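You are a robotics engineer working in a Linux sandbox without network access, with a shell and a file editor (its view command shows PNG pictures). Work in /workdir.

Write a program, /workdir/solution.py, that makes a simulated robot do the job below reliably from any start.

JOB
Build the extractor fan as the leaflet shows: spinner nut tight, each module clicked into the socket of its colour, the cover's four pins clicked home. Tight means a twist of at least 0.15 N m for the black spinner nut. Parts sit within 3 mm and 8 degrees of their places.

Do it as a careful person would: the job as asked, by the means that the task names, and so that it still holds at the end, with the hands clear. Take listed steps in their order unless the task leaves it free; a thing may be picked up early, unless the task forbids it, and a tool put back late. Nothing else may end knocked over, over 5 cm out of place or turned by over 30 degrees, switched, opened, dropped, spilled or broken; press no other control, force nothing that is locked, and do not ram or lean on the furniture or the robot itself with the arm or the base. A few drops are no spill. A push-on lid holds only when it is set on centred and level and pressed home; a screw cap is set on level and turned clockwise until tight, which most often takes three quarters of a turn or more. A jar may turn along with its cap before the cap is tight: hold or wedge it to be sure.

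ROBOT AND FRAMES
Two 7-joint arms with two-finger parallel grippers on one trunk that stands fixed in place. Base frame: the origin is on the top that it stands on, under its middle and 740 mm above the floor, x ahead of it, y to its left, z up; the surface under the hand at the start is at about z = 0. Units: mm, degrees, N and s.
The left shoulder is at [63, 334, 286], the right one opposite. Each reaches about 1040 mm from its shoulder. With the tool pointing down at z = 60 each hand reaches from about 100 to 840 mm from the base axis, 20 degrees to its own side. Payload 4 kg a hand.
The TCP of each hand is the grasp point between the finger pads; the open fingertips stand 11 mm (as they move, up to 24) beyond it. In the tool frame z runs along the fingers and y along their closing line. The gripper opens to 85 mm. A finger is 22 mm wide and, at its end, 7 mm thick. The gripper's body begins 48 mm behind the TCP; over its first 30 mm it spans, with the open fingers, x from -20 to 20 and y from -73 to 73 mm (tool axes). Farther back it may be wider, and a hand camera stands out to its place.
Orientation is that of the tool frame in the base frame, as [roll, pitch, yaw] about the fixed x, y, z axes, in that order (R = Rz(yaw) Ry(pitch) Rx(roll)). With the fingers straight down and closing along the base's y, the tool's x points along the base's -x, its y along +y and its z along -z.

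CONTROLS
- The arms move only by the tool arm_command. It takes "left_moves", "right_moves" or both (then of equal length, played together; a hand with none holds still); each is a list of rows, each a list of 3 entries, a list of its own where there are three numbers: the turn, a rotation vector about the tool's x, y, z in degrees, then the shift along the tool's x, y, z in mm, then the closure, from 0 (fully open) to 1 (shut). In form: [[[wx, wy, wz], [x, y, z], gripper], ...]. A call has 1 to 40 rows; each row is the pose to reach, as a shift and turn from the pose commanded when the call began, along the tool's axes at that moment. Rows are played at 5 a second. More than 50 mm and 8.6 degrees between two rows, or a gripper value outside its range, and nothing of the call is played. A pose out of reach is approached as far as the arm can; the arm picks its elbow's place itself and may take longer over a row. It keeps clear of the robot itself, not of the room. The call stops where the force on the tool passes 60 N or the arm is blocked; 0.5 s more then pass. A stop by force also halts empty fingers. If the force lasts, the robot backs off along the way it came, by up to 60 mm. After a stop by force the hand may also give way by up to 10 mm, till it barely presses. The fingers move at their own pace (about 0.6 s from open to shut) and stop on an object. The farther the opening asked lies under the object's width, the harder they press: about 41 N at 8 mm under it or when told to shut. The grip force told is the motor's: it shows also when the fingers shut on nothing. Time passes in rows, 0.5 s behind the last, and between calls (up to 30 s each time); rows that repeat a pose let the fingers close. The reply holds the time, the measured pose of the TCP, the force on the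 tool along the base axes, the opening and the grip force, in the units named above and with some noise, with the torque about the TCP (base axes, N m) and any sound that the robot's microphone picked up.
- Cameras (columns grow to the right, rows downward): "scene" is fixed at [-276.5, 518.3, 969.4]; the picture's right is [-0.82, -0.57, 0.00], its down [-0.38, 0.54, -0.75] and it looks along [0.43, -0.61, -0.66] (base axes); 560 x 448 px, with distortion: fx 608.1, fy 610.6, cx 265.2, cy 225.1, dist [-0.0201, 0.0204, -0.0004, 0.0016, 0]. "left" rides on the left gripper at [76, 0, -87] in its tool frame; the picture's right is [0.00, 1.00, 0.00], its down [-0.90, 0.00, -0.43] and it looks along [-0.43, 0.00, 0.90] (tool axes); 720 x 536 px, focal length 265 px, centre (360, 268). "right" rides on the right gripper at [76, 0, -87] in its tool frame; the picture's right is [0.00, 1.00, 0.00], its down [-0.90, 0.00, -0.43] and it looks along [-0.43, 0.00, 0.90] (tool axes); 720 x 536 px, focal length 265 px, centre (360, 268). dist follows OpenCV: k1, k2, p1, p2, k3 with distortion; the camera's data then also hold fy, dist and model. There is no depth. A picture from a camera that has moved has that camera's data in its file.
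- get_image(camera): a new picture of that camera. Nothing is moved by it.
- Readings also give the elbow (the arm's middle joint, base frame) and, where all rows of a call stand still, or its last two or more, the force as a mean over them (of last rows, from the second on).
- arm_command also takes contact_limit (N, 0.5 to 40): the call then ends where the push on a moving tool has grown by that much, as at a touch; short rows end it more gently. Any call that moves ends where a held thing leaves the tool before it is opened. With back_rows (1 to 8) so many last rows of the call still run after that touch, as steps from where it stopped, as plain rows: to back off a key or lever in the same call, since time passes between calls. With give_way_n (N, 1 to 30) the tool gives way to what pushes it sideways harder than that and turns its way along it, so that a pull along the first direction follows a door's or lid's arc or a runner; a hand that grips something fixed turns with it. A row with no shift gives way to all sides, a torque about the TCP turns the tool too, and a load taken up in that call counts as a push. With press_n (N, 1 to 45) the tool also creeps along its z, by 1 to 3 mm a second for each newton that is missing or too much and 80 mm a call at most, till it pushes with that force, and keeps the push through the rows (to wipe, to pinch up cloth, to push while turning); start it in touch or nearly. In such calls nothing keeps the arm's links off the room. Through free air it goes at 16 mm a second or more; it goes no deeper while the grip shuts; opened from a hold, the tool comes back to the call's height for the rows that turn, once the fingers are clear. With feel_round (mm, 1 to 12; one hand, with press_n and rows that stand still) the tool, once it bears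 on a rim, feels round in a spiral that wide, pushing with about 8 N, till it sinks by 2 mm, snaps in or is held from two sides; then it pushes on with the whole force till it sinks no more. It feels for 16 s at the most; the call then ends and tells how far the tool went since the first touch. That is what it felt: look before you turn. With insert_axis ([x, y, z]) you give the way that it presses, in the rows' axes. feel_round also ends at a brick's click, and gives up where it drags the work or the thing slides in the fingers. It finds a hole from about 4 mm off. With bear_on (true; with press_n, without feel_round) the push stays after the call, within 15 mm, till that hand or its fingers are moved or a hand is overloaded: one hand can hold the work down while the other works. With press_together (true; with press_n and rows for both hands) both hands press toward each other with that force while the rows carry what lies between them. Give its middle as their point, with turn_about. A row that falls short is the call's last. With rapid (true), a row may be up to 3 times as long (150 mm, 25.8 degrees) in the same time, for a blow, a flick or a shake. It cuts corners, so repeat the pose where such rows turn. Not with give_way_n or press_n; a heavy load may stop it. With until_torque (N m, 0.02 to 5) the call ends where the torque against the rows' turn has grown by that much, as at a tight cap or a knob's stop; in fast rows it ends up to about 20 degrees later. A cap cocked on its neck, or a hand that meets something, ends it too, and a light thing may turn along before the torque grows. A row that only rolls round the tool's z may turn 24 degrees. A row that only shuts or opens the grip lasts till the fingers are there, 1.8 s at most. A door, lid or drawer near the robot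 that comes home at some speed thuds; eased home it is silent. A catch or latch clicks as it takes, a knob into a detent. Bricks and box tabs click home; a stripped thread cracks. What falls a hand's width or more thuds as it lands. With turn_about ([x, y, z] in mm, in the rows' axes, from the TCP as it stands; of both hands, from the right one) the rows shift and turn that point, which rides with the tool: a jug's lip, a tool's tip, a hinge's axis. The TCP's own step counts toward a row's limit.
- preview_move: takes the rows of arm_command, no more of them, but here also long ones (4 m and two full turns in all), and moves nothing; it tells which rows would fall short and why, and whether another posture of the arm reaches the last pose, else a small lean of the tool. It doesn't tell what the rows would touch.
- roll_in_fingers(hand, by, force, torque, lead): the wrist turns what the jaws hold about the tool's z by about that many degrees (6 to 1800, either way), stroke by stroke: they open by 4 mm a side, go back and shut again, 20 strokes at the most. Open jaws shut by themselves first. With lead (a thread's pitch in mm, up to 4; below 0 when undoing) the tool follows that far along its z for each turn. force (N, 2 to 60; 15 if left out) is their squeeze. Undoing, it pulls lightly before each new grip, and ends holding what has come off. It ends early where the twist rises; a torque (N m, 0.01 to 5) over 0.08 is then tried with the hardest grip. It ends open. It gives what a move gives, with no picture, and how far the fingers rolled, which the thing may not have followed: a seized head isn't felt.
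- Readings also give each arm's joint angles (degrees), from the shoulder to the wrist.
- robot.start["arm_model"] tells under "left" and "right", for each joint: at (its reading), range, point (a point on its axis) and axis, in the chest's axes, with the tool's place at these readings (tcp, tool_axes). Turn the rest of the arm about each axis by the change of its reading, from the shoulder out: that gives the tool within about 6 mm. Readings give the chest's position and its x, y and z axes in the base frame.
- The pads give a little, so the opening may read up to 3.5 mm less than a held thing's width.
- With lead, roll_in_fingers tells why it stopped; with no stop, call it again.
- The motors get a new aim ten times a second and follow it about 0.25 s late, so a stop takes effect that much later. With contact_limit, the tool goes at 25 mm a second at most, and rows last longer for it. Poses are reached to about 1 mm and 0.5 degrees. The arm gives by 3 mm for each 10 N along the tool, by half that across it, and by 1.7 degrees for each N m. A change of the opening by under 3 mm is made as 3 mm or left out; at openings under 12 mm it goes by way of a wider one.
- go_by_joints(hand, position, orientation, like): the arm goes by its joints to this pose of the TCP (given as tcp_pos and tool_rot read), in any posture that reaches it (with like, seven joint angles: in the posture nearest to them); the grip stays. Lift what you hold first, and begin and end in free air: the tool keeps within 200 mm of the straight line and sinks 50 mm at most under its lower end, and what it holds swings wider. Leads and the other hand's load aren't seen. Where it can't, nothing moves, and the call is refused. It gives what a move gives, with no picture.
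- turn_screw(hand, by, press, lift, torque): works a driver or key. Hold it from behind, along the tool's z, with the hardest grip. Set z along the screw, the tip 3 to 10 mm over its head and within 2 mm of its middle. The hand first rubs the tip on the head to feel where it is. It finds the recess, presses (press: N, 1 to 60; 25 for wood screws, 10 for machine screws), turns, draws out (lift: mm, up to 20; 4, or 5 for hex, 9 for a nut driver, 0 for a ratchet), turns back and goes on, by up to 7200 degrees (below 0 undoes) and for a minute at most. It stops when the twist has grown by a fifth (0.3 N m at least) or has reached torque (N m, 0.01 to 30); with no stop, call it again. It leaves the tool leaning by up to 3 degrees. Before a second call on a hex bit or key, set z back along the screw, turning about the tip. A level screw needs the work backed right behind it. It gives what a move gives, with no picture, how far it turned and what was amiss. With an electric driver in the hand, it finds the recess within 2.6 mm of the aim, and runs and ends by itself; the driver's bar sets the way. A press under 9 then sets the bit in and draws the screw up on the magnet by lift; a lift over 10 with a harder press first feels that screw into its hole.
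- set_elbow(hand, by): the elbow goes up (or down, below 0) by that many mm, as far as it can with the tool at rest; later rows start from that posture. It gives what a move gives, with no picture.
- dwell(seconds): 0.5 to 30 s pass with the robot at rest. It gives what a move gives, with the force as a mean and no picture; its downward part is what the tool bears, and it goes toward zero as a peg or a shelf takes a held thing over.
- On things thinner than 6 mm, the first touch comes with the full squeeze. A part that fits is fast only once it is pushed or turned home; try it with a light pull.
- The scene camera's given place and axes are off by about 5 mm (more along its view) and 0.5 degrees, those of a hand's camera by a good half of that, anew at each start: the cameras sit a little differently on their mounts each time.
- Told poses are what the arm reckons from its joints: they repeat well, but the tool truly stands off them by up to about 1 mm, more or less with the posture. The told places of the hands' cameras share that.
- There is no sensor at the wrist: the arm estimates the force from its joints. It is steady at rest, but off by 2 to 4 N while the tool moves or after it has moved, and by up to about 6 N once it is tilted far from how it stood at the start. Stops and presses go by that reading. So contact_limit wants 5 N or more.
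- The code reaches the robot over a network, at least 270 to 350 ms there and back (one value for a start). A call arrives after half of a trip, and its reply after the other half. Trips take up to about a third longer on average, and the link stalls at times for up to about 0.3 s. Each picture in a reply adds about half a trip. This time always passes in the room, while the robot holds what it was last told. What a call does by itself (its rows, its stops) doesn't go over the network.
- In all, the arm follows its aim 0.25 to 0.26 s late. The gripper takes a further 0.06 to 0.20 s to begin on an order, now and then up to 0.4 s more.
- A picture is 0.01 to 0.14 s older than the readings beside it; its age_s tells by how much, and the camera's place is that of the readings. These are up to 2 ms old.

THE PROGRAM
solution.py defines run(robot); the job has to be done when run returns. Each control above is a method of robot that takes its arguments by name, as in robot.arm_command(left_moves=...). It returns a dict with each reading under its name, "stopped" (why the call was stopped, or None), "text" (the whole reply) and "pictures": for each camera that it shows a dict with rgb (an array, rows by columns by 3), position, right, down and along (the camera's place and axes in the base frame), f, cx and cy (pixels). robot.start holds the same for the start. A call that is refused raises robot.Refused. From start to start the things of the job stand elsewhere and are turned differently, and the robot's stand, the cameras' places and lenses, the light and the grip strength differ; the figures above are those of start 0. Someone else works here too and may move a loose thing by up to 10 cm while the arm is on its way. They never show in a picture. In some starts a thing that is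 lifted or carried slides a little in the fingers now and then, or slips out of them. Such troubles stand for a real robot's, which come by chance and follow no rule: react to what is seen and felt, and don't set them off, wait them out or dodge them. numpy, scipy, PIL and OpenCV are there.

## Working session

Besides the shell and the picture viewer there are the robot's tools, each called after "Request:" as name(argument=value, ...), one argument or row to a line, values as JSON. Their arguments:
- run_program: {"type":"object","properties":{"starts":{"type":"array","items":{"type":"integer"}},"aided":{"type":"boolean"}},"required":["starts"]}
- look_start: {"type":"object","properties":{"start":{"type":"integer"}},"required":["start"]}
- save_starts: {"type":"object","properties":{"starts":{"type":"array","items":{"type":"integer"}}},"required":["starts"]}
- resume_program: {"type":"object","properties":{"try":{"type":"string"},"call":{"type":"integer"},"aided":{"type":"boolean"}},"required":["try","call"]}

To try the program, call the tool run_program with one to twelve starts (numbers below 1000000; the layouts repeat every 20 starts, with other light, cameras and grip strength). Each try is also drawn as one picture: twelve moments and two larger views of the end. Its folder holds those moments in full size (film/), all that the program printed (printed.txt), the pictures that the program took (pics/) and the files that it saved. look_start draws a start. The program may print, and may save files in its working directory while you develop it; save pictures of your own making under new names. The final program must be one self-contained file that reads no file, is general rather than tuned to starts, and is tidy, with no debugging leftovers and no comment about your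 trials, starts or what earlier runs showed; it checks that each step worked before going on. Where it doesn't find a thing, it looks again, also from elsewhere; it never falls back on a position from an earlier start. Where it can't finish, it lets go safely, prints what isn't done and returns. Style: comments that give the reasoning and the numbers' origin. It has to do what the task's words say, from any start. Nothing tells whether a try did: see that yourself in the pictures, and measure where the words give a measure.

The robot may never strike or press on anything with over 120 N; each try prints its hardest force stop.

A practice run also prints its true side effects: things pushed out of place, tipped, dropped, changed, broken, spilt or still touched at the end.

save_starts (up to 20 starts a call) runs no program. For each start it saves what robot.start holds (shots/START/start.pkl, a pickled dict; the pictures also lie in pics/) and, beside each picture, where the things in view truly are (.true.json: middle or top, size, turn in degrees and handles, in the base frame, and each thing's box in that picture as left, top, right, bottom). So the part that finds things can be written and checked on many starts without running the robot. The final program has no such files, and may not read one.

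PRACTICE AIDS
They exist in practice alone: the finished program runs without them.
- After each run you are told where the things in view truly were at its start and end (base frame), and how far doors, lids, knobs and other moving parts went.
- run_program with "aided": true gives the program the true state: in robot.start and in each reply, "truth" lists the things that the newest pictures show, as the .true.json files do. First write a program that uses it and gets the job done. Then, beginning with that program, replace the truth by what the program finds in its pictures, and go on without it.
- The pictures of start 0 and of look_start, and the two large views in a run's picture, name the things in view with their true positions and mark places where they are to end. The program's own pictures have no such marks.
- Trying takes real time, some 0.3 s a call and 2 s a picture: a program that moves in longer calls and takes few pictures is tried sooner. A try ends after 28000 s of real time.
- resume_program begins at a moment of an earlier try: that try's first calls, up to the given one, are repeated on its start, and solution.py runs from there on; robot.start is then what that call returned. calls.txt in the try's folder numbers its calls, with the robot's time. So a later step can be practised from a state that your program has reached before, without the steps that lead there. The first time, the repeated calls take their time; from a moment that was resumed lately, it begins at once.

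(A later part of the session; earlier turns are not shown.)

Request:
run_program(
  starts=[27,29,30,31,32,33,34,35,36,37,38,39],
  aided=true,
)

```text
start 27: the program ran to its end; ended at 883 s after 365 calls; force stops 0; side effects: none; picture: runs/027_start27/film.png
truly, at the start (base frame, mm): fan motor middle [415.0, -10.0, 42.0], turned -90.0 degrees; fan impeller middle [227.0, 60.0, 21.0], turned -90.0 degrees; louvred fan cover middle [331.0, -420.0, 38.0], turned -90.0 degrees; black spinner nut middle [415.0, -90.0, 17.0], turned -90.0 degrees; blue timer module middle [195.0, -28.0, 22.0], turned -90.0 degrees; green humidity module middle [195.0, -84.0, 22.0], turned -90.0 degrees; orange terminal module middle [245.0, -28.0, 22.0], turned -90.0 degrees; red fuse module middle [245.0, -84.0, 22.0], turned -90.0 degrees; grey push pin middle [201.0, -355.0, 25.0], turned -90.0 degrees; grey push pin middle [201.0, -400.0, 25.0], turned -90.0 degrees; grey push pin middle [201.0, -445.0, 25.0], turned -90.0 degrees; grey push pin middle [201.0, -490.0, 25.0], turned -90.0 degrees; yellow t-shirt middle [451.0, -669.0, 39.0], its own corners (two of the hem, then the upper outer ends) [[447.0, -750.0, 6.0], [428.0, -674.0, 5.0], [549.0, -652.0, 5.0], [378.0, -730.0, 7.0]], the middle of its top edge [503.0, -577.0, 6.0], 17% lying open; shallow washing basket middle [461.0, -678.0, 43.0], turned -90.0 degrees; extractor fan leaflet middle [569.0, -196.0, 133.0], turned -90.0 degrees; fan housing middle [265.0, -210.0, 49.0], turned -90.0 degrees
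truly, at the end (base frame, mm): fan impeller middle [266.0, -211.0, 57.0], turned -93.0 degrees; louvred fan cover middle [267.0, -211.0, 79.0], turned -93.0 degrees; black spinner nut middle [266.0, -211.0, 77.0], turned -121.0 degrees; blue timer module middle [327.0, -158.0, 66.0], turned -92.0 degrees; orange terminal module middle [211.0, -153.0, 66.0], turned -92.0 degrees; grey push pin middle [269.0, -145.0, 90.0], turned -167.0 degrees; grey push pin middle [332.0, -214.0, 90.0], turned -32.0 degrees; grey push pin middle [200.0, -208.0, 90.0], turned -51.0 degrees; grey push pin middle [263.0, -277.0, 90.0], turned -47.0 degrees; yellow t-shirt middle [451.0, -669.0, 39.0], its own corners (two of the hem, then the upper outer ends) [[447.0, -750.0, 6.0], [428.0, -674.0, 5.0], [549.0, -652.0, 5.0], [378.0, -730.0, 7.0]], the middle of its top edge [503.0, -577.0, 6.0], 17% lying open; folded green t-shirt middle [456.0, 265.0, 40.0], turned -89.0 degrees; shallow washing basket middle [461.0, -678.0, 43.0], turned -90.0 degrees; folded blue t-shirt middle [454.0, 257.0, 19.0], turned -91.0 degrees; linen board middle [455.0, 258.0, 5.0], turned -90.0 degrees
[306] pin 3: the pin 3 is no longer where it was seen
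[365] The fan is built.
[365] real 1882 cpu 18 fitted 12

start 29: the program ran to its end; ended at 728 s after 277 calls; force stops 0; side effects: fan pin0 is still touched; picture: runs/027_start29/film.png
truly, at the start (base frame, mm): fan motor middle [415.0, -10.0, 42.0], turned -90.0 degrees; fan impeller middle [227.0, 60.0, 21.0], turned -90.0 degrees; louvred fan cover middle [331.0, -420.0, 38.0], turned -90.0 degrees; black spinner nut middle [415.0, -90.0, 17.0], turned -90.0 degrees; blue timer module middle [195.0, -28.0, 22.0], turned -90.0 degrees; green humidity module middle [195.0, -84.0, 22.0], turned -90.0 degrees; orange terminal module middle [245.0, -28.0, 22.0], turned -90.0 degrees; red fuse module middle [245.0, -84.0, 22.0], turned -90.0 degrees; grey push pin middle [201.0, -355.0, 25.0], turned -90.0 degrees; grey push pin middle [201.0, -400.0, 25.0], turned -90.0 degrees; grey push pin middle [201.0, -445.0, 25.0], turned -90.0 degrees; grey push pin middle [201.0, -490.0, 25.0], turned -90.0 degrees; yellow t-shirt middle [436.0, -657.0, 39.0], its own corners (two of the hem, then the upper outer ends) [[430.0, -737.0, 6.0], [413.0, -661.0, 5.0], [534.0, -641.0, 5.0], [362.0, -717.0, 7.0]], the middle of its top edge [489.0, -565.0, 6.0], 17% lying open; shallow washing basket middle [445.0, -666.0, 43.0], turned -90.0 degrees; extractor fan leaflet middle [586.0, -180.0, 133.0], turned -89.0 degrees; fan housing middle [265.0, -210.0, 49.0], turned -90.0 degrees
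truly, at the end (base frame, mm): fan impeller middle [267.0, -211.0, 57.0], turned -94.0 degrees; louvred fan cover middle [267.0, -211.0, 79.0], turned -93.0 degrees; black spinner nut middle [267.0, -211.0, 77.0], turned -119.0 degrees; green humidity module middle [322.0, -271.0, 66.0], turned -92.0 degrees; grey push pin middle [232.0, -363.0, 158.0], turned -84.0 degrees; grey push pin middle [203.0, -401.0, 25.0], turned -90.0 degrees; grey push pin middle [203.0, -446.0, 25.0], turned -90.0 degrees; grey push pin middle [203.0, -491.0, 25.0], turned -90.0 degrees; fan housing middle [267.0, -212.0, 49.0], turned -93.0 degrees; brown work board middle [317.0, -211.0, 25.0], turned -90.0 degrees; yellow t-shirt middle [436.0, -657.0, 39.0], its own corners (two of the hem, then the upper outer ends) [[430.0, -737.0, 6.0], [413.0, -661.0, 5.0], [534.0, -641.0, 5.0], [362.0, -717.0, 7.0]], the middle of its top edge [489.0, -565.0, 6.0], 17% lying open; shallow washing basket middle [445.0, -666.0, 43.0], turned -90.0 degrees; extractor fan leaflet middle [586.0, -180.0, 133.0], turned -89.0 degrees
[260] pin 1: the left hand did not arrive: it fell short
[261] pin 1: the left hand did not arrive: it fell short
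[262] pin 1: the left hand did not arrive: it fell short
[263] pin 1: the left hand did not arrive: it fell short
[264] pin 1: the left hand did not arrive: it fell short
[265] pin 1: the left hand did not arrive: it fell short
[266] pin 1: the left hand did not arrive: it fell short
[267] pin 1: the left hand did not arrive: it fell short
[268] pin 1: the left hand did not arrive: it fell short
[269] clearing the hands: the left hand did not arrive: it fell short
[270] clearing the hands: the left hand did not arrive: it fell short
[271] clearing the hands: the left hand did not arrive: it fell short
[272] clearing the hands: the left hand did not arrive: it fell short
[273] clearing the hands: the left hand did not arrive: it fell short
[274] clearing the hands: the left hand did not arrive: it fell short
[275] clearing the hands: the left hand did not arrive: it fell short
[276] clearing the hands: the left hand did not arrive: it fell short
[277] clearing the hands: the left hand did not arrive: it fell short
[277] Not fitted: pin 1, pin 2, pin 3, pin 4.
[277] real 1654 cpu 16 fitted 8

start 30: the program ran to its end; ended at 833 s after 351 calls; force stops 0; side effects: none; picture: runs/027_start30/film.png
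truly, at the start (base frame, mm): fan motor middle [415.0, -10.0, 42.0], turned -90.0 degrees; fan impeller middle [227.0, 60.0, 21.0], turned -90.0 degrees; louvred fan cover middle [331.0, -420.0, 38.0], turned -90.0 degrees; black spinner nut middle [415.0, -90.0, 17.0], turned -90.0 degrees; blue timer module middle [195.0, -28.0, 22.0], turned -90.0 degrees; green humidity module middle [195.0, -84.0, 22.0], turned -90.0 degrees; orange terminal module middle [245.0, -28.0, 22.0], turned -90.0 degrees; red fuse module middle [245.0, -84.0, 22.0], turned -90.0 degrees; grey push pin middle [201.0, -355.0, 25.0], turned -90.0 degrees; grey push pin middle [201.0, -400.0, 25.0], turned -90.0 degrees; grey push pin middle [201.0, -445.0, 25.0], turned -90.0 degrees; grey push pin middle [201.0, -490.0, 25.0], turned -90.0 degrees; extractor fan leaflet middle [586.0, -235.0, 133.0], turned -93.0 degrees; yellow t-shirt middle [444.0, -668.0, 39.0], its own corners (two of the hem, then the upper outer ends) [[439.0, -749.0, 6.0], [422.0, -673.0, 5.0], [543.0, -653.0, 5.0], [371.0, -728.0, 7.0]], the middle of its top edge [498.0, -576.0, 6.0], 17% lying open; shallow washing basket middle [454.0, -677.0, 43.0], turned -90.0 degrees; folded green t-shirt middle [456.0, 265.0, 40.0], turned -89.0 degrees
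truly, at the end (base frame, mm): fan impeller middle [266.0, -211.0, 57.0], turned -93.0 degrees; louvred fan cover middle [265.0, -209.0, 79.0], turned -92.0 degrees; black spinner nut middle [266.0, -210.0, 77.0], turned -119.0 degrees; green humidity module middle [321.0, -268.0, 66.0], turned -92.0 degrees; grey push pin middle [268.0, -144.0, 90.0], turned -164.0 degrees; grey push pin middle [331.0, -212.0, 90.0], turned -27.0 degrees; grey push pin middle [200.0, -207.0, 90.0], turned -42.0 degrees; grey push pin middle [263.0, -276.0, 90.0], turned -46.0 degrees; yellow t-shirt middle [444.0, -668.0, 39.0], its own corners (two of the hem, then the upper outer ends) [[439.0, -749.0, 6.0], [422.0, -673.0, 5.0], [543.0, -653.0, 5.0], [371.0, -728.0, 7.0]], the middle of its top edge [498.0, -576.0, 6.0], 17% lying open; folded green t-shirt middle [456.0, 265.0, 40.0], turned -89.0 degrees; shallow washing basket middle [454.0, -677.0, 43.0], turned -90.0 degrees; folded blue t-shirt middle [454.0, 257.0, 19.0], turned -91.0 degrees; linen board middle [455.0, 258.0, 5.0], turned -90.0 degrees
[351] The fan is built.
[351] real 1887 cpu 17 fitted 12

start 31: the program ran to its end; ended at 840 s after 357 calls; force stops 0; side effects: none; picture: runs/027_start31/film.png
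truly, at the start (base frame, mm): fan motor middle [415.0, -10.0, 42.0], turned -90.0 degrees; fan impeller middle [227.0, 60.0, 21.0], turned -90.0 degrees; louvred fan cover middle [331.0, -420.0, 38.0], turned -90.0 degrees; black spinner nut middle [415.0, -90.0, 17.0], turned -90.0 degrees; blue timer module middle [195.0, -28.0, 22.0], turned -90.0 degrees; green humidity module middle [195.0, -84.0, 22.0], turned -90.0 degrees; orange terminal module middle [245.0, -28.0, 22.0], turned -90.0 degrees; red fuse module middle [245.0, -84.0, 22.0], turned -90.0 degrees; grey push pin middle [201.0, -355.0, 25.0], turned -90.0 degrees; grey push pin middle [201.0, -400.0, 25.0], turned -90.0 degrees; grey push pin middle [201.0, -445.0, 25.0], turned -90.0 degrees; grey push pin middle [201.0, -490.0, 25.0], turned -90.0 degrees; extractor fan leaflet middle [585.0, -136.0, 133.0], turned -89.0 degrees; yellow t-shirt middle [410.0, -669.0, 39.0], its own corners (two of the hem, then the upper outer ends) [[406.0, -750.0, 6.0], [388.0, -674.0, 5.0], [508.0, -651.0, 5.0], [338.0, -730.0, 7.0]], the middle of its top edge [462.0, -576.0, 6.0], 17% lying open; shallow washing basket middle [420.0, -678.0, 43.0], turned -89.0 degrees; fan housing middle [265.0, -210.0, 49.0], turned -90.0 degrees
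truly, at the end (base frame, mm): fan impeller middle [265.0, -211.0, 57.0], turned -94.0 degrees; louvred fan cover middle [266.0, -211.0, 79.0], turned -93.0 degrees; black spinner nut middle [265.0, -211.0, 77.0], turned -122.0 degrees; blue timer module middle [327.0, -158.0, 66.0], turned -92.0 degrees; green humidity module middle [321.0, -270.0, 66.0], turned -92.0 degrees; orange terminal module middle [211.0, -153.0, 66.0], turned -94.0 degrees; grey push pin middle [332.0, -215.0, 90.0], turned -165.0 degrees; grey push pin middle [269.0, -146.0, 90.0], turned -36.0 degrees; grey push pin middle [200.0, -208.0, 90.0], turned -48.0 degrees; grey push pin middle [262.0, -277.0, 90.0], turned -49.0 degrees; yellow t-shirt middle [410.0, -669.0, 39.0], its own corners (two of the hem, then the upper outer ends) [[406.0, -750.0, 6.0], [388.0, -674.0, 5.0], [508.0, -651.0, 5.0], [338.0, -730.0, 7.0]], the middle of its top edge [462.0, -576.0, 6.0], 17% lying open; folded green t-shirt middle [456.0, 265.0, 40.0], turned -89.0 degrees; shallow washing basket middle [420.0, -678.0, 43.0], turned -89.0 degrees; folded blue t-shirt middle [454.0, 257.0, 19.0], turned -91.0 degrees; linen board middle [455.0, 258.0, 5.0], turned -90.0 degrees; extractor fan leaflet middle [585.0, -136.0, 133.0], turned -89.0 degrees
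[357] The fan is built.
[357] real 1840 cpu 18 fitted 12

start 32: the program ran to its end; ended at 2090 s after 851 calls; force stops 0; side effects: none; picture: runs/027_start32/film.png
truly, at the start (base frame, mm): fan motor middle [415.0, -10.0, 42.0], turned -90.0 degrees; fan impeller middle [227.0, 60.0, 21.0], turned -90.0 degrees; louvred fan cover middle [331.0, -420.0, 38.0], turned -90.0 degrees; black spinner nut middle [415.0, -90.0, 17.0], turned -90.0 degrees; blue timer module middle [195.0, -28.0, 22.0], turned -90.0 degrees; green humidity module middle [195.0, -84.0, 22.0], turned -90.0 degrees; orange terminal module middle [245.0, -28.0, 22.0], turned -90.0 degrees; red fuse module middle [245.0, -84.0, 22.0], turned -90.0 degrees; grey push pin middle [201.0, -355.0, 25.0], turned -90.0 degrees; grey push pin middle [201.0, -400.0, 25.0], turned -90.0 degrees; grey push pin middle [201.0, -445.0, 25.0], turned -90.0 degrees; grey push pin middle [201.0, -490.0, 25.0], turned -90.0 degrees; extractor fan leaflet middle [592.0, -141.0, 133.0], turned -92.0 degrees; yellow t-shirt middle [458.0, -657.0, 39.0], its own corners (two of the hem, then the upper outer ends) [[452.0, -738.0, 6.0], [435.0, -662.0, 5.0], [556.0, -642.0, 5.0], [384.0, -717.0, 7.0]], the middle of its top edge [511.0, -565.0, 6.0], 17% lying open; shallow washing basket middle [468.0, -666.0, 43.0], turned -90.0 degrees; fan housing middle [265.0, -210.0, 49.0], turned -90.0 degrees
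truly, at the end (base frame, mm): fan impeller middle [266.0, -211.0, 57.0], turned -94.0 degrees; louvred fan cover middle [266.0, -211.0, 79.0], turned -94.0 degrees; black spinner nut middle [266.0, -211.0, 77.0], turned -121.0 degrees; green humidity module middle [320.0, -271.0, 66.0], turned -93.0 degrees; grey push pin middle [332.0, -215.0, 90.0], turned 2.0 degrees; grey push pin middle [270.0, -145.0, 90.0], turned -30.0 degrees; grey push pin middle [200.0, -207.0, 90.0], turned -61.0 degrees; grey push pin middle [201.0, -490.0, 25.0], turned -90.0 degrees; yellow t-shirt middle [458.0, -657.0, 39.0], its own corners (two of the hem, then the upper outer ends) [[452.0, -738.0, 6.0], [435.0, -662.0, 5.0], [556.0, -642.0, 5.0], [384.0, -717.0, 7.0]], the middle of its top edge [511.0, -565.0, 6.0], 17% lying open; folded green t-shirt middle [456.0, 265.0, 40.0], turned -89.0 degrees; shallow washing basket middle [468.0, -666.0, 43.0], turned -90.0 degrees; folded blue t-shirt middle [454.0, 257.0, 19.0], turned -91.0 degrees; linen board middle [455.0, 258.0, 5.0], turned -90.0 degrees; extractor fan leaflet middle [592.0, -141.0, 133.0], turned -92.0 degrees
[87] impeller: the impeller is no longer where it was seen
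[295] pin 1: the left hand did not arrive: it fell short
[408] pin 4: the pin 4 was not found
[542] pin 4: the pin 4 was not found
[579] pin 4: the pin 4 was not found
[616] pin 4: the pin 4 was not found
[654] pin 4: the pin 4 was not found
[691] pin 4: the pin 4 was not found
[776] pin 4: the pin 4 was not found
[813] pin 4: the pin 4 was not found
[850] pin 4: the pin 4 was not found
[851] Not fitted: pin 4.
[851] real 3102 cpu 275 fitted 11

start 33: the program ran to its end; ended at 870 s after 362 calls; force stops 1, the hardest at 60 N; side effects: none; picture: runs/027_start33/film.png
truly, at the start (base frame, mm): fan motor middle [415.0, -10.0, 42.0], turned -90.0 degrees; fan impeller middle [227.0, 60.0, 21.0], turned -90.0 degrees; louvred fan cover middle [331.0, -420.0, 38.0], turned -90.0 degrees; black spinner nut middle [415.0, -90.0, 17.0], turned -90.0 degrees; blue timer module middle [195.0, -28.0, 22.0], turned -90.0 degrees; green humidity module middle [195.0, -84.0, 22.0], turned -90.0 degrees; orange terminal module middle [245.0, -28.0, 22.0], turned -90.0 degrees; red fuse module middle [245.0, -84.0, 22.0], turned -90.0 degrees; grey push pin middle [201.0, -355.0, 25.0], turned -90.0 degrees; grey push pin middle [201.0, -400.0, 25.0], turned -90.0 degrees; grey push pin middle [201.0, -445.0, 25.0], turned -90.0 degrees; grey push pin middle [201.0, -490.0, 25.0], turned -90.0 degrees; extractor fan leaflet middle [594.0, -214.0, 133.0], turned -91.0 degrees; yellow t-shirt middle [418.0, -660.0, 39.0], its own corners (two of the hem, then the upper outer ends) [[410.0, -741.0, 6.0], [395.0, -664.0, 5.0], [517.0, -648.0, 5.0], [343.0, -718.0, 7.0]], the middle of its top edge [475.0, -570.0, 6.0], 17% lying open; folded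 green t-shirt middle [456.0, 265.0, 40.0], turned -89.0 degrees; shallow washing basket middle [428.0, -669.0, 43.0], turned -92.0 degrees
truly, at the end (base frame, mm): fan impeller middle [265.0, -211.0, 57.0], turned -93.0 degrees; louvred fan cover middle [265.0, -211.0, 79.0], turned -95.0 degrees; black spinner nut middle [265.0, -211.0, 77.0], turned -122.0 degrees; blue timer module middle [327.0, -160.0, 66.0], turned -94.0 degrees; orange terminal module middle [211.0, -151.0, 66.0], turned -95.0 degrees; grey push pin middle [199.0, -206.0, 90.0], turned -4.0 degrees; grey push pin middle [331.0, -217.0, 90.0], turned -33.0 degrees; grey push pin middle [270.0, -146.0, 90.0], turned -37.0 degrees; grey push pin middle [260.0, -277.0, 90.0], turned -49.0 degrees; yellow t-shirt middle [418.0, -660.0, 39.0], its own corners (two of the hem, then the upper outer ends) [[410.0, -741.0, 6.0], [395.0, -664.0, 5.0], [517.0, -648.0, 5.0], [343.0, -718.0, 7.0]], the middle of its top edge [475.0, -570.0, 6.0], 17% lying open; folded green t-shirt middle [456.0, 265.0, 40.0], turned -89.0 degrees; shallow washing basket middle [428.0, -669.0, 43.0], turned -92.0 degrees; folded blue t-shirt middle [454.0, 257.0, 19.0], turned -91.0 degrees; linen board middle [455.0, 258.0, 5.0], turned -90.0 degrees
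[207] blue module: the blue module is no longer where it was seen
[362] The fan is built.
[362] real 1863 cpu 19 fitted 12

start 34: the program ran to its end; ended at 871 s after 355 calls; force stops 0; side effects: none; picture: runs/027_start34/film.png
truly, at the start (base frame, mm): fan motor middle [415.0, -10.0, 42.0], turned -90.0 degrees; fan impeller middle [227.0, 60.0, 21.0], turned -90.0 degrees; louvred fan cover middle [331.0, -420.0, 38.0], turned -90.0 degrees; black spinner nut middle [415.0, -90.0, 17.0], turned -90.0 degrees; blue timer module middle [195.0, -28.0, 22.0], turned -90.0 degrees; green humidity module middle [195.0, -84.0, 22.0], turned -90.0 degrees; orange terminal module middle [245.0, -28.0, 22.0], turned -90.0 degrees; red fuse module middle [245.0, -84.0, 22.0], turned -90.0 degrees; grey push pin middle [201.0, -355.0, 25.0], turned -90.0 degrees; grey push pin middle [201.0, -400.0, 25.0], turned -90.0 degrees; grey push pin middle [201.0, -445.0, 25.0], turned -90.0 degrees; yellow t-shirt middle [394.0, -656.0, 39.0], its own corners (two of the hem, then the upper outer ends) [[389.0, -736.0, 6.0], [371.0, -660.0, 5.0], [493.0, -639.0, 5.0], [321.0, -716.0, 7.0]], the middle of its top edge [447.0, -563.0, 6.0], 17% lying open; shallow washing basket middle [404.0, -664.0, 43.0], turned -90.0 degrees; extractor fan leaflet middle [592.0, -149.0, 133.0], turned -89.0 degrees; fan housing middle [265.0, -210.0, 49.0], turned -90.0 degrees; brown work board middle [315.0, -210.0, 25.0], turned -90.0 degrees
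truly, at the end (base frame, mm): fan impeller middle [266.0, -211.0, 57.0], turned -92.0 degrees; louvred fan cover middle [265.0, -211.0, 79.0], turned -90.0 degrees; black spinner nut middle [265.0, -211.0, 77.0], turned -122.0 degrees; green humidity module middle [323.0, -268.0, 66.0], turned -90.0 degrees; orange terminal module middle [208.0, -154.0, 66.0], turned -92.0 degrees; grey push pin middle [331.0, -212.0, 90.0], turned -153.0 degrees; grey push pin middle [266.0, -145.0, 90.0], turned -31.0 degrees; grey push pin middle [199.0, -210.0, 90.0], turned -49.0 degrees; grey push pin middle [264.0, -277.0, 90.0], turned -45.0 degrees; yellow t-shirt middle [394.0, -656.0, 39.0], its own corners (two of the hem, then the upper outer ends) [[389.0, -736.0, 6.0], [371.0, -660.0, 5.0], [493.0, -639.0, 5.0], [321.0, -716.0, 7.0]], the middle of its top edge [447.0, -563.0, 6.0], 17% lying open; folded green t-shirt middle [456.0, 265.0, 40.0], turned -89.0 degrees; shallow washing basket middle [404.0, -664.0, 43.0], turned -90.0 degrees; folded blue t-shirt middle [454.0, 257.0, 19.0], turned -91.0 degrees; linen board middle [455.0, 258.0, 5.0], turned -90.0 degrees; extractor fan leaflet middle [592.0, -149.0, 133.0], turned -89.0 degrees
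[355] The fan is built.
[355] real 1894 cpu 18 fitted 12

start 35: the program ran to its end; ended at 941 s after 397 calls; force stops 0; side effects: none; picture: runs/027_start35/film.png
truly, at the start (base frame, mm): fan motor middle [415.0, -10.0, 42.0], turned -90.0 degrees; fan impeller middle [227.0, 60.0, 21.0], turned -90.0 degrees; louvred fan cover middle [331.0, -420.0, 38.0], turned -90.0 degrees; black spinner nut middle [415.0, -90.0, 17.0], turned -90.0 degrees; blue timer module middle [195.0, -28.0, 22.0], turned -90.0 degrees; green humidity module middle [195.0, -84.0, 22.0], turned -90.0 degrees; orange terminal module middle [245.0, -28.0, 22.0], turned -90.0 degrees; red fuse module middle [245.0, -84.0, 22.0], turned -90.0 degrees; grey push pin middle [201.0, -355.0, 25.0], turned -90.0 degrees; grey push pin middle [201.0, -400.0, 25.0], turned -90.0 degrees; grey push pin middle [201.0, -445.0, 25.0], turned -90.0 degrees; yellow t-shirt middle [454.0, -662.0, 39.0], its own corners (two of the hem, then the upper outer ends) [[448.0, -743.0, 6.0], [431.0, -666.0, 5.0], [553.0, -647.0, 5.0], [380.0, -722.0, 7.0]], the middle of its top edge [508.0, -570.0, 6.0], 17% lying open; shallow washing basket middle [464.0, -671.0, 43.0], turned -91.0 degrees; extractor fan leaflet middle [588.0, -223.0, 133.0], turned -93.0 degrees; fan housing middle [265.0, -210.0, 49.0], turned -90.0 degrees; brown work board middle [315.0, -210.0, 25.0], turned -90.0 degrees
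truly, at the end (base frame, mm): fan impeller middle [265.0, -211.0, 57.0], turned -97.0 degrees; louvred fan cover middle [266.0, -211.0, 79.0], turned -95.0 degrees; black spinner nut middle [265.0, -211.0, 77.0], turned -129.0 degrees; green humidity module middle [318.0, -272.0, 66.0], turned -94.0 degrees; grey push pin middle [331.0, -217.0, 90.0], turned -169.0 degrees; grey push pin middle [272.0, -146.0, 90.0], turned -36.0 degrees; grey push pin middle [200.0, -205.0, 90.0], turned -49.0 degrees; grey push pin middle [260.0, -277.0, 90.0], turned -45.0 degrees; yellow t-shirt middle [454.0, -662.0, 39.0], its own corners (two of the hem, then the upper outer ends) [[448.0, -743.0, 6.0], [431.0, -666.0, 5.0], [553.0, -647.0, 5.0], [380.0, -722.0, 7.0]], the middle of its top edge [508.0, -570.0, 6.0], 17% lying open; folded green t-shirt middle [456.0, 265.0, 40.0], turned -89.0 degrees; shallow washing basket middle [464.0, -671.0, 43.0], turned -91.0 degrees; folded blue t-shirt middle [454.0, 257.0, 19.0], turned -91.0 degrees; linen board middle [455.0, 258.0, 5.0], turned -90.0 degrees
[136] red module: the red module slipped out of the fingers
[206] orange module: the orange module met something on its way down
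[209] orange module: the orange module met something on its way down
[397] The fan is built.
[397] real 1968 cpu 26 fitted 12

start 36: the program ran to its end; ended at 170 s after 89 calls; force stops 0; side effects: none; picture: runs/027_start36/film.png
truly, at the start (base frame, mm): fan motor middle [415.0, -10.0, 42.0], turned -90.0 degrees; fan impeller middle [227.0, 60.0, 21.0], turned -90.0 degrees; louvred fan cover middle [331.0, -420.0, 38.0], turned -90.0 degrees; black spinner nut middle [415.0, -90.0, 17.0], turned -90.0 degrees; blue timer module middle [195.0, -28.0, 22.0], turned -90.0 degrees; green humidity module middle [195.0, -84.0, 22.0], turned -90.0 degrees; orange terminal module middle [245.0, -28.0, 22.0], turned -90.0 degrees; red fuse module middle [245.0, -84.0, 22.0], turned -90.0 degrees; grey push pin middle [201.0, -355.0, 25.0], turned -90.0 degrees; grey push pin middle [201.0, -400.0, 25.0], turned -90.0 degrees; grey push pin middle [201.0, -445.0, 25.0], turned -90.0 degrees; grey push pin middle [201.0, -490.0, 25.0], turned -90.0 degrees; extractor fan leaflet middle [585.0, -107.0, 133.0], turned -90.0 degrees; yellow t-shirt middle [426.0, -658.0, 39.0], its own corners (two of the hem, then the upper outer ends) [[421.0, -739.0, 6.0], [403.0, -663.0, 5.0], [524.0, -642.0, 5.0], [353.0, -719.0, 7.0]], the middle of its top edge [479.0, -566.0, 6.0], 17% lying open; shallow washing basket middle [436.0, -667.0, 43.0], turned -90.0 degrees; fan housing middle [265.0, -210.0, 49.0], turned -90.0 degrees
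truly, at the end (base frame, mm): fan motor middle [265.0, -211.0, 46.0], turned -90.0 degrees; fan impeller middle [225.0, 58.0, 21.0], turned -92.0 degrees; louvred fan cover middle [331.0, -420.0, 38.0], turned -90.0 degrees; black spinner nut middle [415.0, -90.0, 17.0], turned -90.0 degrees; blue timer module middle [195.0, -28.0, 22.0], turned -90.0 degrees; green humidity module middle [195.0, -84.0, 22.0], turned -90.0 degrees; orange terminal module middle [245.0, -28.0, 22.0], turned -90.0 degrees; red fuse module middle [245.0, -84.0, 22.0], turned -90.0 degrees; grey push pin middle [201.0, -355.0, 25.0], turned -90.0 degrees; grey push pin middle [201.0, -400.0, 25.0], turned -90.0 degrees; grey push pin middle [201.0, -445.0, 25.0], turned -90.0 degrees; grey push pin middle [201.0, -490.0, 25.0], turned -90.0 degrees; yellow t-shirt middle [426.0, -658.0, 39.0], its own corners (two of the hem, then the upper outer ends) [[421.0, -739.0, 6.0], [403.0, -663.0, 5.0], [524.0, -642.0, 5.0], [353.0, -719.0, 7.0]], the middle of its top edge [479.0, -566.0, 6.0], 17% lying open; shallow washing basket middle [436.0, -667.0, 43.0], turned -90.0 degrees; fan housing middle [265.0, -210.0, 49.0], turned -90.0 degrees; brown work board middle [315.0, -210.0, 25.0], turned -90.0 degrees
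[62] impeller: the impeller slipped out of the fingers
[73] impeller: the left hand did not arrive: it fell short
[74] impeller: the left hand did not arrive: it fell short
[75] impeller: the left hand did not arrive: it fell short
[76] impeller: the left hand did not arrive: it fell short
[77] impeller: the left hand did not arrive: it fell short
[78] impeller: the left hand did not arrive: it fell short
[79] impeller: the left hand did not arrive: it fell short
[80] impeller: the left hand did not arrive: it fell short
[81] clearing the hands: the left hand did not arrive: it fell short
[82] clearing the hands: the left hand did not arrive: it fell short
[83] clearing the hands: the left hand did not arrive: it fell short
[84] clearing the hands: the left hand did not arrive: it fell short
[85] clearing the hands: the left hand did not arrive: it fell short
[86] clearing the hands: the left hand did not arrive: it fell short
[87] clearing the hands: the left hand did not arrive: it fell short
[88] clearing the hands: the left hand did not arrive: it fell short
[89] clearing the hands: the left hand did not arrive: it fell short
[89] Not fitted: impeller, nut, red module, green module, orange module, blue module, cover, pin 1, pin 2, pin 3, pin 4.
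[89] real 264 cpu 7 fitted 1

start 37: the program ran to its end; ended at 880 s after 359 calls; force stops 0; side effects: none; picture: runs/027_start37/film.png
truly, at the start (base frame, mm): fan motor middle [415.0, -10.0, 42.0], turned -90.0 degrees; fan impeller middle [227.0, 60.0, 21.0], turned -90.0 degrees; louvred fan cover middle [331.0, -420.0, 38.0], turned -90.0 degrees; black spinner nut middle [415.0, -90.0, 17.0], turned -90.0 degrees; blue timer module middle [195.0, -28.0, 22.0], turned -90.0 degrees; green humidity module middle [195.0, -84.0, 22.0], turned -90.0 degrees; orange terminal module middle [245.0, -28.0, 22.0], turned -90.0 degrees; red fuse module middle [245.0, -84.0, 22.0], turned -90.0 degrees; grey push pin middle [201.0, -355.0, 25.0], turned -90.0 degrees; grey push pin middle [201.0, -400.0, 25.0], turned -90.0 degrees; grey push pin middle [201.0, -445.0, 25.0], turned -90.0 degrees; grey push pin middle [201.0, -490.0, 25.0], turned -90.0 degrees; yellow t-shirt middle [413.0, -657.0, 39.0], its own corners (two of the hem, then the upper outer ends) [[405.0, -737.0, 6.0], [390.0, -661.0, 5.0], [511.0, -643.0, 5.0], [337.0, -715.0, 7.0]], the middle of its top edge [468.0, -566.0, 6.0], 17% lying open; extractor fan leaflet middle [593.0, -203.0, 133.0], turned -91.0 degrees; shallow washing basket middle [422.0, -666.0, 43.0], turned -92.0 degrees; fan housing middle [265.0, -210.0, 49.0], turned -90.0 degrees
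truly, at the end (base frame, mm): fan impeller middle [265.0, -212.0, 57.0], turned -90.0 degrees; louvred fan cover middle [264.0, -211.0, 79.0], turned -90.0 degrees; black spinner nut middle [265.0, -212.0, 77.0], turned -120.0 degrees; blue timer module middle [323.0, -156.0, 66.0], turned -90.0 degrees; green humidity module middle [323.0, -268.0, 66.0], turned -90.0 degrees; orange terminal module middle [207.0, -156.0, 66.0], turned -92.0 degrees; grey push pin middle [331.0, -212.0, 90.0], turned -163.0 degrees; grey push pin middle [265.0, -146.0, 90.0], turned -34.0 degrees; grey push pin middle [199.0, -211.0, 90.0], turned -47.0 degrees; grey push pin middle [265.0, -278.0, 90.0], turned -42.0 degrees; yellow t-shirt middle [413.0, -657.0, 39.0], its own corners (two of the hem, then the upper outer ends) [[405.0, -737.0, 6.0], [390.0, -661.0, 5.0], [511.0, -643.0, 5.0], [337.0, -715.0, 7.0]], the middle of its top edge [468.0, -566.0, 6.0], 17% lying open; folded green t-shirt middle [456.0, 265.0, 40.0], turned -89.0 degrees; shallow washing basket middle [422.0, -666.0, 43.0], turned -92.0 degrees; folded blue t-shirt middle [454.0, 257.0, 19.0], turned -91.0 degrees; linen board middle [455.0, 258.0, 5.0], turned -90.0 degrees
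[359] The fan is built.
[359] real 1915 cpu 19 fitted 12

start 38: the program ran to its end; ended at 838 s after 348 calls; force stops 0; side effects: none; picture: runs/027_start38/film.png
truly, at the start (base frame, mm): fan motor middle [415.0, -10.0, 42.0], turned -90.0 degrees; fan impeller middle [227.0, 60.0, 21.0], turned -90.0 degrees; louvred fan cover middle [331.0, -420.0, 38.0], turned -90.0 degrees; black spinner nut middle [415.0, -90.0, 17.0], turned -90.0 degrees; blue timer module middle [195.0, -28.0, 22.0], turned -90.0 degrees; green humidity module middle [195.0, -84.0, 22.0], turned -90.0 degrees; orange terminal module middle [245.0, -28.0, 22.0], turned -90.0 degrees; red fuse module middle [245.0, -84.0, 22.0], turned -90.0 degrees; grey push pin middle [201.0, -355.0, 25.0], turned -90.0 degrees; grey push pin middle [201.0, -400.0, 25.0], turned -90.0 degrees; grey push pin middle [201.0, -445.0, 25.0], turned -90.0 degrees; grey push pin middle [201.0, -490.0, 25.0], turned -90.0 degrees; yellow t-shirt middle [406.0, -655.0, 39.0], its own corners (two of the hem, then the upper outer ends) [[403.0, -736.0, 6.0], [383.0, -661.0, 5.0], [503.0, -636.0, 5.0], [334.0, -718.0, 7.0]], the middle of its top edge [456.0, -562.0, 6.0], 17% lying open; shallow washing basket middle [416.0, -664.0, 43.0], turned -89.0 degrees; extractor fan leaflet middle [598.0, -167.0, 133.0], turned -88.0 degrees; fan housing middle [265.0, -210.0, 49.0], turned -90.0 degrees
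truly, at the end (base frame, mm): fan motor middle [266.0, -211.0, 46.0], turned -92.0 degrees; fan impeller middle [266.0, -212.0, 57.0], turned -92.0 degrees; louvred fan cover middle [266.0, -211.0, 79.0], turned -92.0 degrees; black spinner nut middle [266.0, -211.0, 77.0], turned -118.0 degrees; green humidity module middle [322.0, -269.0, 66.0], turned -92.0 degrees; grey push pin middle [332.0, -213.0, 90.0], turned -167.0 degrees; grey push pin middle [264.0, -277.0, 90.0], turned -47.0 degrees; grey push pin middle [268.0, -145.0, 90.0], turned -29.0 degrees; grey push pin middle [200.0, -209.0, 90.0], turned -20.0 degrees; yellow t-shirt middle [406.0, -655.0, 39.0], its own corners (two of the hem, then the upper outer ends) [[403.0, -736.0, 6.0], [383.0, -661.0, 5.0], [503.0, -636.0, 5.0], [334.0, -718.0, 7.0]], the middle of its top edge [456.0, -562.0, 6.0], 17% lying open; folded green t-shirt middle [456.0, 265.0, 40.0], turned -89.0 degrees; shallow washing basket middle [416.0, -664.0, 43.0], turned -89.0 degrees; folded blue t-shirt middle [454.0, 257.0, 19.0], turned -91.0 degrees; linen board middle [455.0, 258.0, 5.0], turned -90.0 degrees
[348] The fan is built.
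[348] real 1859 cpu 18 fitted 12

start 39: the program ran to its end; ended at 937 s after 390 calls; force stops 0; side effects: none; picture: runs/027_start39/film.png
truly, at the start (base frame, mm): fan motor middle [415.0, -10.0, 42.0], turned -90.0 degrees; fan impeller middle [227.0, 60.0, 21.0], turned -90.0 degrees; louvred fan cover middle [331.0, -420.0, 38.0], turned -90.0 degrees; black spinner nut middle [415.0, -90.0, 17.0], turned -90.0 degrees; blue timer module middle [195.0, -28.0, 22.0], turned -90.0 degrees; green humidity module middle [195.0, -84.0, 22.0], turned -90.0 degrees; orange terminal module middle [245.0, -28.0, 22.0], turned -90.0 degrees; red fuse module middle [245.0, -84.0, 22.0], turned -90.0 degrees; grey push pin middle [201.0, -355.0, 25.0], turned -90.0 degrees; grey push pin middle [201.0, -400.0, 25.0], turned -90.0 degrees; grey push pin middle [201.0, -445.0, 25.0], turned -90.0 degrees; grey push pin middle [201.0, -490.0, 25.0], turned -90.0 degrees; extractor fan leaflet middle [594.0, -166.0, 133.0], turned -89.0 degrees; yellow t-shirt middle [411.0, -657.0, 39.0], its own corners (two of the hem, then the upper outer ends) [[408.0, -738.0, 6.0], [388.0, -662.0, 5.0], [508.0, -638.0, 5.0], [339.0, -719.0, 7.0]], the middle of its top edge [461.0, -563.0, 6.0], 17% lying open; fan housing middle [265.0, -210.0, 49.0], turned -90.0 degrees; brown work board middle [315.0, -210.0, 25.0], turned -90.0 degrees
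truly, at the end (base frame, mm): fan impeller middle [266.0, -210.0, 57.0], turned -92.0 degrees; louvred fan cover middle [266.0, -210.0, 79.0], turned -90.0 degrees; black spinner nut middle [266.0, -210.0, 77.0], turned -118.0 degrees; green humidity module middle [323.0, -267.0, 66.0], turned -91.0 degrees; orange terminal module middle [208.0, -154.0, 66.0], turned -91.0 degrees; grey push pin middle [200.0, -210.0, 90.0], turned -16.0 degrees; grey push pin middle [332.0, -211.0, 90.0], turned -29.0 degrees; grey push pin middle [266.0, -144.0, 90.0], turned -30.0 degrees; grey push pin middle [265.0, -276.0, 90.0], turned -37.0 degrees; yellow t-shirt middle [411.0, -657.0, 39.0], its own corners (two of the hem, then the upper outer ends) [[408.0, -738.0, 6.0], [388.0, -662.0, 5.0], [508.0, -638.0, 5.0], [339.0, -719.0, 7.0]], the middle of its top edge [461.0, -563.0, 6.0], 17% lying open; folded green t-shirt middle [456.0, 265.0, 40.0], turned -89.0 degrees; shallow washing basket middle [421.0, -665.0, 43.0], turned -89.0 degrees; folded blue t-shirt middle [454.0, 257.0, 19.0], turned -91.0 degrees; linen board middle [455.0, 258.0, 5.0], turned -90.0 degrees
[204] blue module: the blue module is no longer where it was seen
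[344] pin 4: the pin 4 met something on its way down
[390] The fan is built.
[390] real 1957 cpu 25 fitted 12
```

```bash
cd /workdir; p(){ awk -v a=$2 -v b=$3 '/^#/{k=substr($1,2)+0} k>=a && k<=b' runs/027_start$1/log.txt | sed 's/left hand out of reach, approached as far as the arm can/OOR/' | cut -c1-${4:-300}; echo; }; p 29 251 263; p 36 58 75; p 32 290 298
```

```text
#251 668.9 l raise_elbow<travel<take [220.7, -294.9, 155.7] y72 w0.0 F[-1.3, 0.3, -0.5] q[64, 49, -19, 63, 10, 62, 28]  OOR: row 1
#252 677.0 l move<travel<take [200.5, -355.0, 113.8] y-166 w32.0 F[-1.4, 0.4, -0.4] q[63, 82, -98, 28, 84, 98, -107]  
#253 678.2 l move<travel<take [201.1, -355.6, 79.8] y-166 w32.0 F[0.2, -0.1, 0.2] q[62, 85, -100, 31, 86, 96, -108]  
   fit take PIN_IN_RACK n254 sup 1.00 shown 1.00 at [ 200.5 -355.4    9.6] yaw -0.1 tilt 0.0 moved [ 0.2 -0.2 -1.7]
   fit take PIN_IN_RACK n254 sup 1.00 shown 1.00 at [ 200.7 -355.5    9.6] yaw -0.2 tilt 0.0 moved [ 0.2 -0.1  0. ]
#255 680.2 l move<take<fit_part [200.5, -356.0, 69.6] y-165 w32.0 F[-1.4, -1.5, 1.6] q[61, 86, -100, 32, 86, 95, -110]  
#256 682.0 l lower<take<fit_part [200.8, -356.3, 54.5] y-165 w32.0 F[0.7, 1.1, 0.4] q[61, 87, -99, 33, 86, 94, -110] 7 
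#257 683.5 l open_to<take<fit_part [200.7, -356.2, 54.4] y-165 w17.6 F[0.6, 1.1, 0.5] q[61, 87, -99, 33, 86, 94, -110]  
#258 685.3 l move<rise<take [200.6, -356.0, 77.2] y-165 w17.6 F[-2.0, 0.6, -0.8] q[61, 85, -98, 32, 85, 95, -109]  
#259 689.8 l raise_elbow<travel<set_in [169.3, -341.7, 59.6] y-170 w17.6 F[-2.9, 1.5, -0.8] q[65, 78, -61, 32, 49, 87, -102]  OOR: row 1
#260 694.0 l move<travel<set_in [349.8, -208.6, 180.7] y121 w17.6 F[-0.7, -0.2, -1.0] q[56, 55, -15, 44, 10, 89, -7]  
pin 1: the left hand did not arrive: it fell short
#261 697.5 l move<travel<set_down [231.9, -360.7, 187.0] y-161 w17.6 F[1.6, 0.4, -0.6] q[71, 63, -4, 25, -7, 88, -92]  
pin 1: the left hand did not arrive: it fell short
#262 699.4 l move<travel<set_down [231.4, -360.6, 186.9] y-160 w17.6 F[-0.4, -0.2, -1.6] q[71, 63, -4, 24, -7, 89, -92]  
pin 1: the left hand did not arrive: it fell short
#263 701.2 l move<travel<set_down [231.3, -360.4, 187.2] y-161 w17.6 F[-1.6, 0.1, -0.3] q[71, 63, -4, 25, -7, 88, -92]  
pin 1: the left hand did not arrive: it fell short

#58 121.0 l move<take<fit_part [227.3, 60.2, 62.5] y120 w46.0 F[-0.7, -1.9, 1.8] q[65, 27, 9, 130, -10, 24, 13]  
#59 122.8 l lower<take<fit_part [227.2, 60.3, 45.8] y120 w46.0 F[-0.9, -2.4, 0.6] q[64, 30, 8, 130, -11, 21, 14] 7 
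#60 124.3 l open_to<take<fit_part [227.2, 60.3, 46.0] y120 w31.2 F[-1.0, -2.4, 1.0] q[64, 30, 8, 130, -11, 21, 14]  
#61 126.1 l move<rise<take [226.8, 59.1, 68.3] y120 w31.2 F[-0.1, -1.0, -2.9] q[65, 26, 9, 129, -10, 25, 12]  
#62 127.8 l move<travel<set_in [226.6, 58.2, 159.4] y120 w0.0 F[0.7, -2.0, -1.7] q[68, 14, 12, 122, -4, 44, 6]  stopped in row 5 (left hand): the held thing left the tool; the commanded pose is now the measured one
impeller: the impeller slipped out of the fingers
#63 130.5 l move<travel<look_at [250.3, -173.2, 192.9] y111 w0.0 F[0.2, -0.2, -1.4] q[74, 36, 8, 77, -5, 68, 4]  
      true fan impeller [225.0, 58.0, 21.0] yaw -92.0 tilt 0
   fit track HOUSING n64 sup 1.00 shown 1.00 at [ 264.8 -210.4   52.7] yaw -0.1 tilt 0.0 moved [ 0.1  0.  -0. ]
#65 133.7 l move<travel<look_at [241.2, 34.1, 180.6] y122 w0.0 F[0.1, -2.7, -2.2] q[66, 32, 12, 94, -5, 80, 6]  
      true fan impeller [225.0, 58.0, 21.0] yaw -92.0 tilt 0
#67 138.2 l move<travel<look_at [202.1, 42.1, 181.0] y32 w0.0 F[1.1, -0.6, -0.3] q[80, 19, -6, 116, 28, 60, 45]  
      true fan impeller [225.0, 58.0, 21.0] yaw -92.0 tilt 0
#69 143.7 l move<travel<look_at [242.8, 67.4, 181.0] y-180 w0.0 F[0.3, -1.3, -0.7] q[57, 25, 24, 108, -24, 73, -22]  
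#70 145.8 l move<travel<look_at [251.7, 73.2, 181.4] y-148 w0.0 F[0.3, -3.1, -0.1] q[54, 20, 29, 117, -34, 65, -37]  
      true fan impeller [225.0, 58.0, 21.0] yaw -92.0 tilt 0
#72 147.5 l raise_elbow<travel<look_at [251.7, 73.2, 181.4] y-148 w0.0 F[0.2, -3.2, -0.2] q[54, 20, 29, 117, -34, 65, -37]  OOR: row 1
#73 151.9 l move<travel<look_at [126.6, 55.8, 126.1] y-178 w0.0 F[-1.9, -0.1, 0.8] q[149, 32, 50, 133, 18, 35, -119]  OOR: row 14 (row 14: the arm would meet the robot's body; short by 5.0 mm and 0.0 degrees)
impeller: the left hand did not arrive: it fell short
#74 152.9 l move<withdraw<recover [126.5, 55.8, 126.2] y-178 w0.0 F[-1.8, -0.1, 0.8] q[149, 31, 50, 133, 18, 35, -118]  OOR: row 1 (row 1: the arm would meet the robot's body; short by 10.0 mm and 0.0 degrees)
impeller: the left hand did not arrive: it fell short
#75 154.0 l move<withdraw<recover [126.6, 55.8, 126.2] y-178 w0.0 F[-1.8, -0.1, 0.8] q[149, 31, 50, 133, 18, 35, -118]  OOR: row 1 (row 1: the arm would meet the robot's body; short by 10.0 mm and 0.0 degrees)
impeller: the left hand did not arrive: it fell short

#291 733.9 r move<travel<make_way [389.9, -707.3, 278.5] y131 w48.0 F[-1.4, 0.0, 1.7] q[-35, 28, 22, 76, -11, 78, 9]  
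#292 738.0 l move<travel<look_at [220.2, -295.7, 154.4] y72 w0.0 F[0.6, -0.4, -1.5] q[61, 50, -26, 63, 16, 62, 25]  
   recognised pin 1 n293 at [ 201.5 -355.2   11.3] yaw -2.3 tilt 0
#294 740.0 l raise_elbow<travel<take [220.3, -295.6, 154.5] y72 w0.0 F[0.7, -0.8, -0.7] q[64, 49, -18, 63, 9, 61, 29]  OOR: row 1
#295 745.9 l move<travel<take [209.3, -329.7, 150.5] y142 w32.0 F[0.3, -0.7, -0.9] q[64, 75, -85, 32, 77, 101, -59]  OOR: row 12 (row 12: the arm would meet the other arm; short by 2.0 mm and 3.0 degrees)
pin 1: the left hand did not arrive: it fell short
#296 747.0 l raise_elbow<travel<recover [209.6, -329.8, 151.3] y142 w32.0 F[0.4, -0.7, -0.8] q[64, 75, -85, 32, 77, 101, -59]  OOR: row 1
#297 751.9 l move<travel<recover [391.6, 328.9, 381.5] y180 w32.0 F[0.1, -0.4, -1.5] q[-57, 39, -109, 89, 38, 103, -47]  
#298 757.8 l unwind<recover<persist [391.3, 329.1, 382.0] y-180 w32.0 F[-0.2, -0.3, -1.2] q[-8, 3, -8, 90, 1, 88, -1]  
```

```bash
cd /workdir; p(){ awk -v a=$2 -v b=$3 '/^#/{k=substr($1,2)+0} k>=a && k<=b' runs/027_start$1/log.txt | sed 's/ q\[[^]]*\]//' | grep -v '  true' | cut -c1-${4:-300}; echo; }; p 35 203 214 220; p 39 341 349 220; grep -n "60 N\|passed" runs/027_start33/log.txt | cut -c1-300; grep -c "" runs/027_start32/log.txt; grep "recognised pin\|made out" runs/027_start32/log.txt | head -24
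```

```text
#203 572.4 l move<rise<take [245.1, -27.9, 70.2] y90 w17.9 F[0.5, -1.1, 1.3]  
#204 575.5 l move<travel<set_in [211.0, -151.2, 164.8] y86 w17.9 F[0.2, 0.0, 0.2]  
#205 578.3 l lower<travel<set_in [210.2, -150.7, 116.0] y86 w17.9 F[-0.5, -1.1, 0.8] 12 
#206 579.3 l lower<travel<set_in [210.3, -150.7, 118.3] y86 w17.9 F[-0.1, -1.8, 1.4]  
orange module: the orange module met something on its way down
#207 582.5 l move<travel<set_down [340.8, 0.7, 164.1] y135 w17.9 F[-0.6, -3.4, 0.3]  
#208 587.1 l lower<travel<set_down [340.2, 0.5, 71.3] y135 w17.9 F[-0.9, -3.3, 1.9] 12 
#209 588.1 l lower<travel<set_down [340.4, 0.1, 72.8] y135 w17.9 F[-0.3, -1.9, 0.9]  
orange module: the orange module met something on its way down
#210 589.4 l move<travel<set_down [340.3, 0.3, 71.3] y135 w17.9 F[-0.2, -1.9, 0.8]  
#211 593.4 l lower<set_down<recover [340.8, 0.3, 47.5] y135 w17.9 F[-0.7, -1.1, 1.1] 7 stopped in row 14 (left hand): touch
#212 594.8 l open_to<let_go<set_down [340.8, 0.3, 47.5] y135 w31.7 F[-0.4, -1.2, 0.7]  
#213 596.6 l move<rise<let_go [340.4, 0.0, 83.5] y135 w31.7 F[0.5, 0.5, 1.6]  
#214 599.3 l move<travel<look_at [249.5, -173.2, 194.5] y111 w31.7 F[-0.2, -0.1, 2.5]  
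   fit track HOUSING n215 sup 0.98 shown 0.66 at [ 263.6 -211.    54.1] yaw -4.1 tilt 0.0 moved [-0.1  0.  -0.4]

#341 822.3 r move<rise<take [201.2, -491.6, 78.1] y150 w17.7 F[0.4, -0.7, -0.5]  
#342 826.2 r move<travel<set_in [262.8, -274.8, 171.4] y-165 w17.7 F[-0.1, -1.2, 1.9]  
#343 827.9 r lower<travel<set_in [262.4, -274.7, 152.4] y-165 w17.7 F[0.0, -1.1, 1.5] 12 
#344 828.9 r lower<travel<set_in [261.1, -274.3, 153.9] y-165 w17.7 F[0.4, -1.3, 1.4]  
pin 4: the pin 4 met something on its way down
#345 832.0 r move<travel<set_down [201.0, -491.3, 171.4] y150 w17.7 F[-0.2, -1.2, 1.2]  
#346 836.6 r lower<travel<set_down [200.4, -490.3, 78.9] y150 w17.7 F[-1.4, -0.3, 1.6] 12 
#347 840.1 r lower<set_down<recover [200.6, -490.2, 57.3] y150 w17.7 F[2.5, -1.2, 0.6] 7 stopped in row 13 (right hand): touch
#348 841.8 r open_to<let_go<set_down [200.6, -490.4, 57.3] y150 w31.5 F[1.3, -1.5, 1.1]  
#349 843.6 r move<rise<let_go [200.3, -490.5, 87.4] y150 w31.5 F[0.1, -0.7, 0.6]  

500:#360 864.5 l lower<press<fit_part [258.7, -275.5, 127.9] y86 w0.0 F[-1.4, 2.5, 3.0] q[69, 54, -7, 54, 6, 72, 20] 31 heard: snap  stopped in row 13 (left hand): the force on the tool passed its limit at 60 N (the readings are from after the stop); the commanded pose is now the measured one
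866
   recognised pin 1 n30 at [ 199.6 -356.4   11.3] yaw 0.9 tilt 0
   recognised pin 2 n30 at [ 200.  -401.1   11.3] yaw -0.6 tilt 0
   recognised pin 3 n47 at [ 201.2 -445.6   11.5] yaw -1.5 tilt 0
   recognised pin 1 n293 at [ 201.5 -355.2   11.3] yaw -2.3 tilt 0
   recognised pin 1 n303 at [ 201.6 -355.5   11.3] yaw -2.7 tilt 0
   recognised pin 2 n328 at [ 201.8 -400.5   11.3] yaw -2.0 tilt 0
   recognised pin 3 n353 at [ 201.7 -445.2   11.3] yaw -0.6 tilt 0
   made out pin 4 n408 score 0.37
   made out pin 4 n408 score 0.55
   made out pin 4 n408 score 0.10
   made out pin 4 n445 score 0.37
   made out pin 4 n445 score 0.62 [ 296.5 -254.2   79.9] tilt 2 axis 170
   made out pin 4 n445 score 0.13
   made out pin 4 n459 score 0.32
   made out pin 4 n494 score 0.44
   made out pin 4 n494 score 0.65 [ 231.3 -250.2   80.6] tilt 3 axis 156
   made out pin 4 n494 score 0.20
   made out pin 4 n508 score 0.49
   made out pin 4 n542 score 0.39
   made out pin 4 n542 score 0.57
   made out pin 4 n542 score 0.15
   made out pin 4 n579 score 0.40
   made out pin 4 n579 score 0.36
   made out pin 4 n579 score 0.17
```

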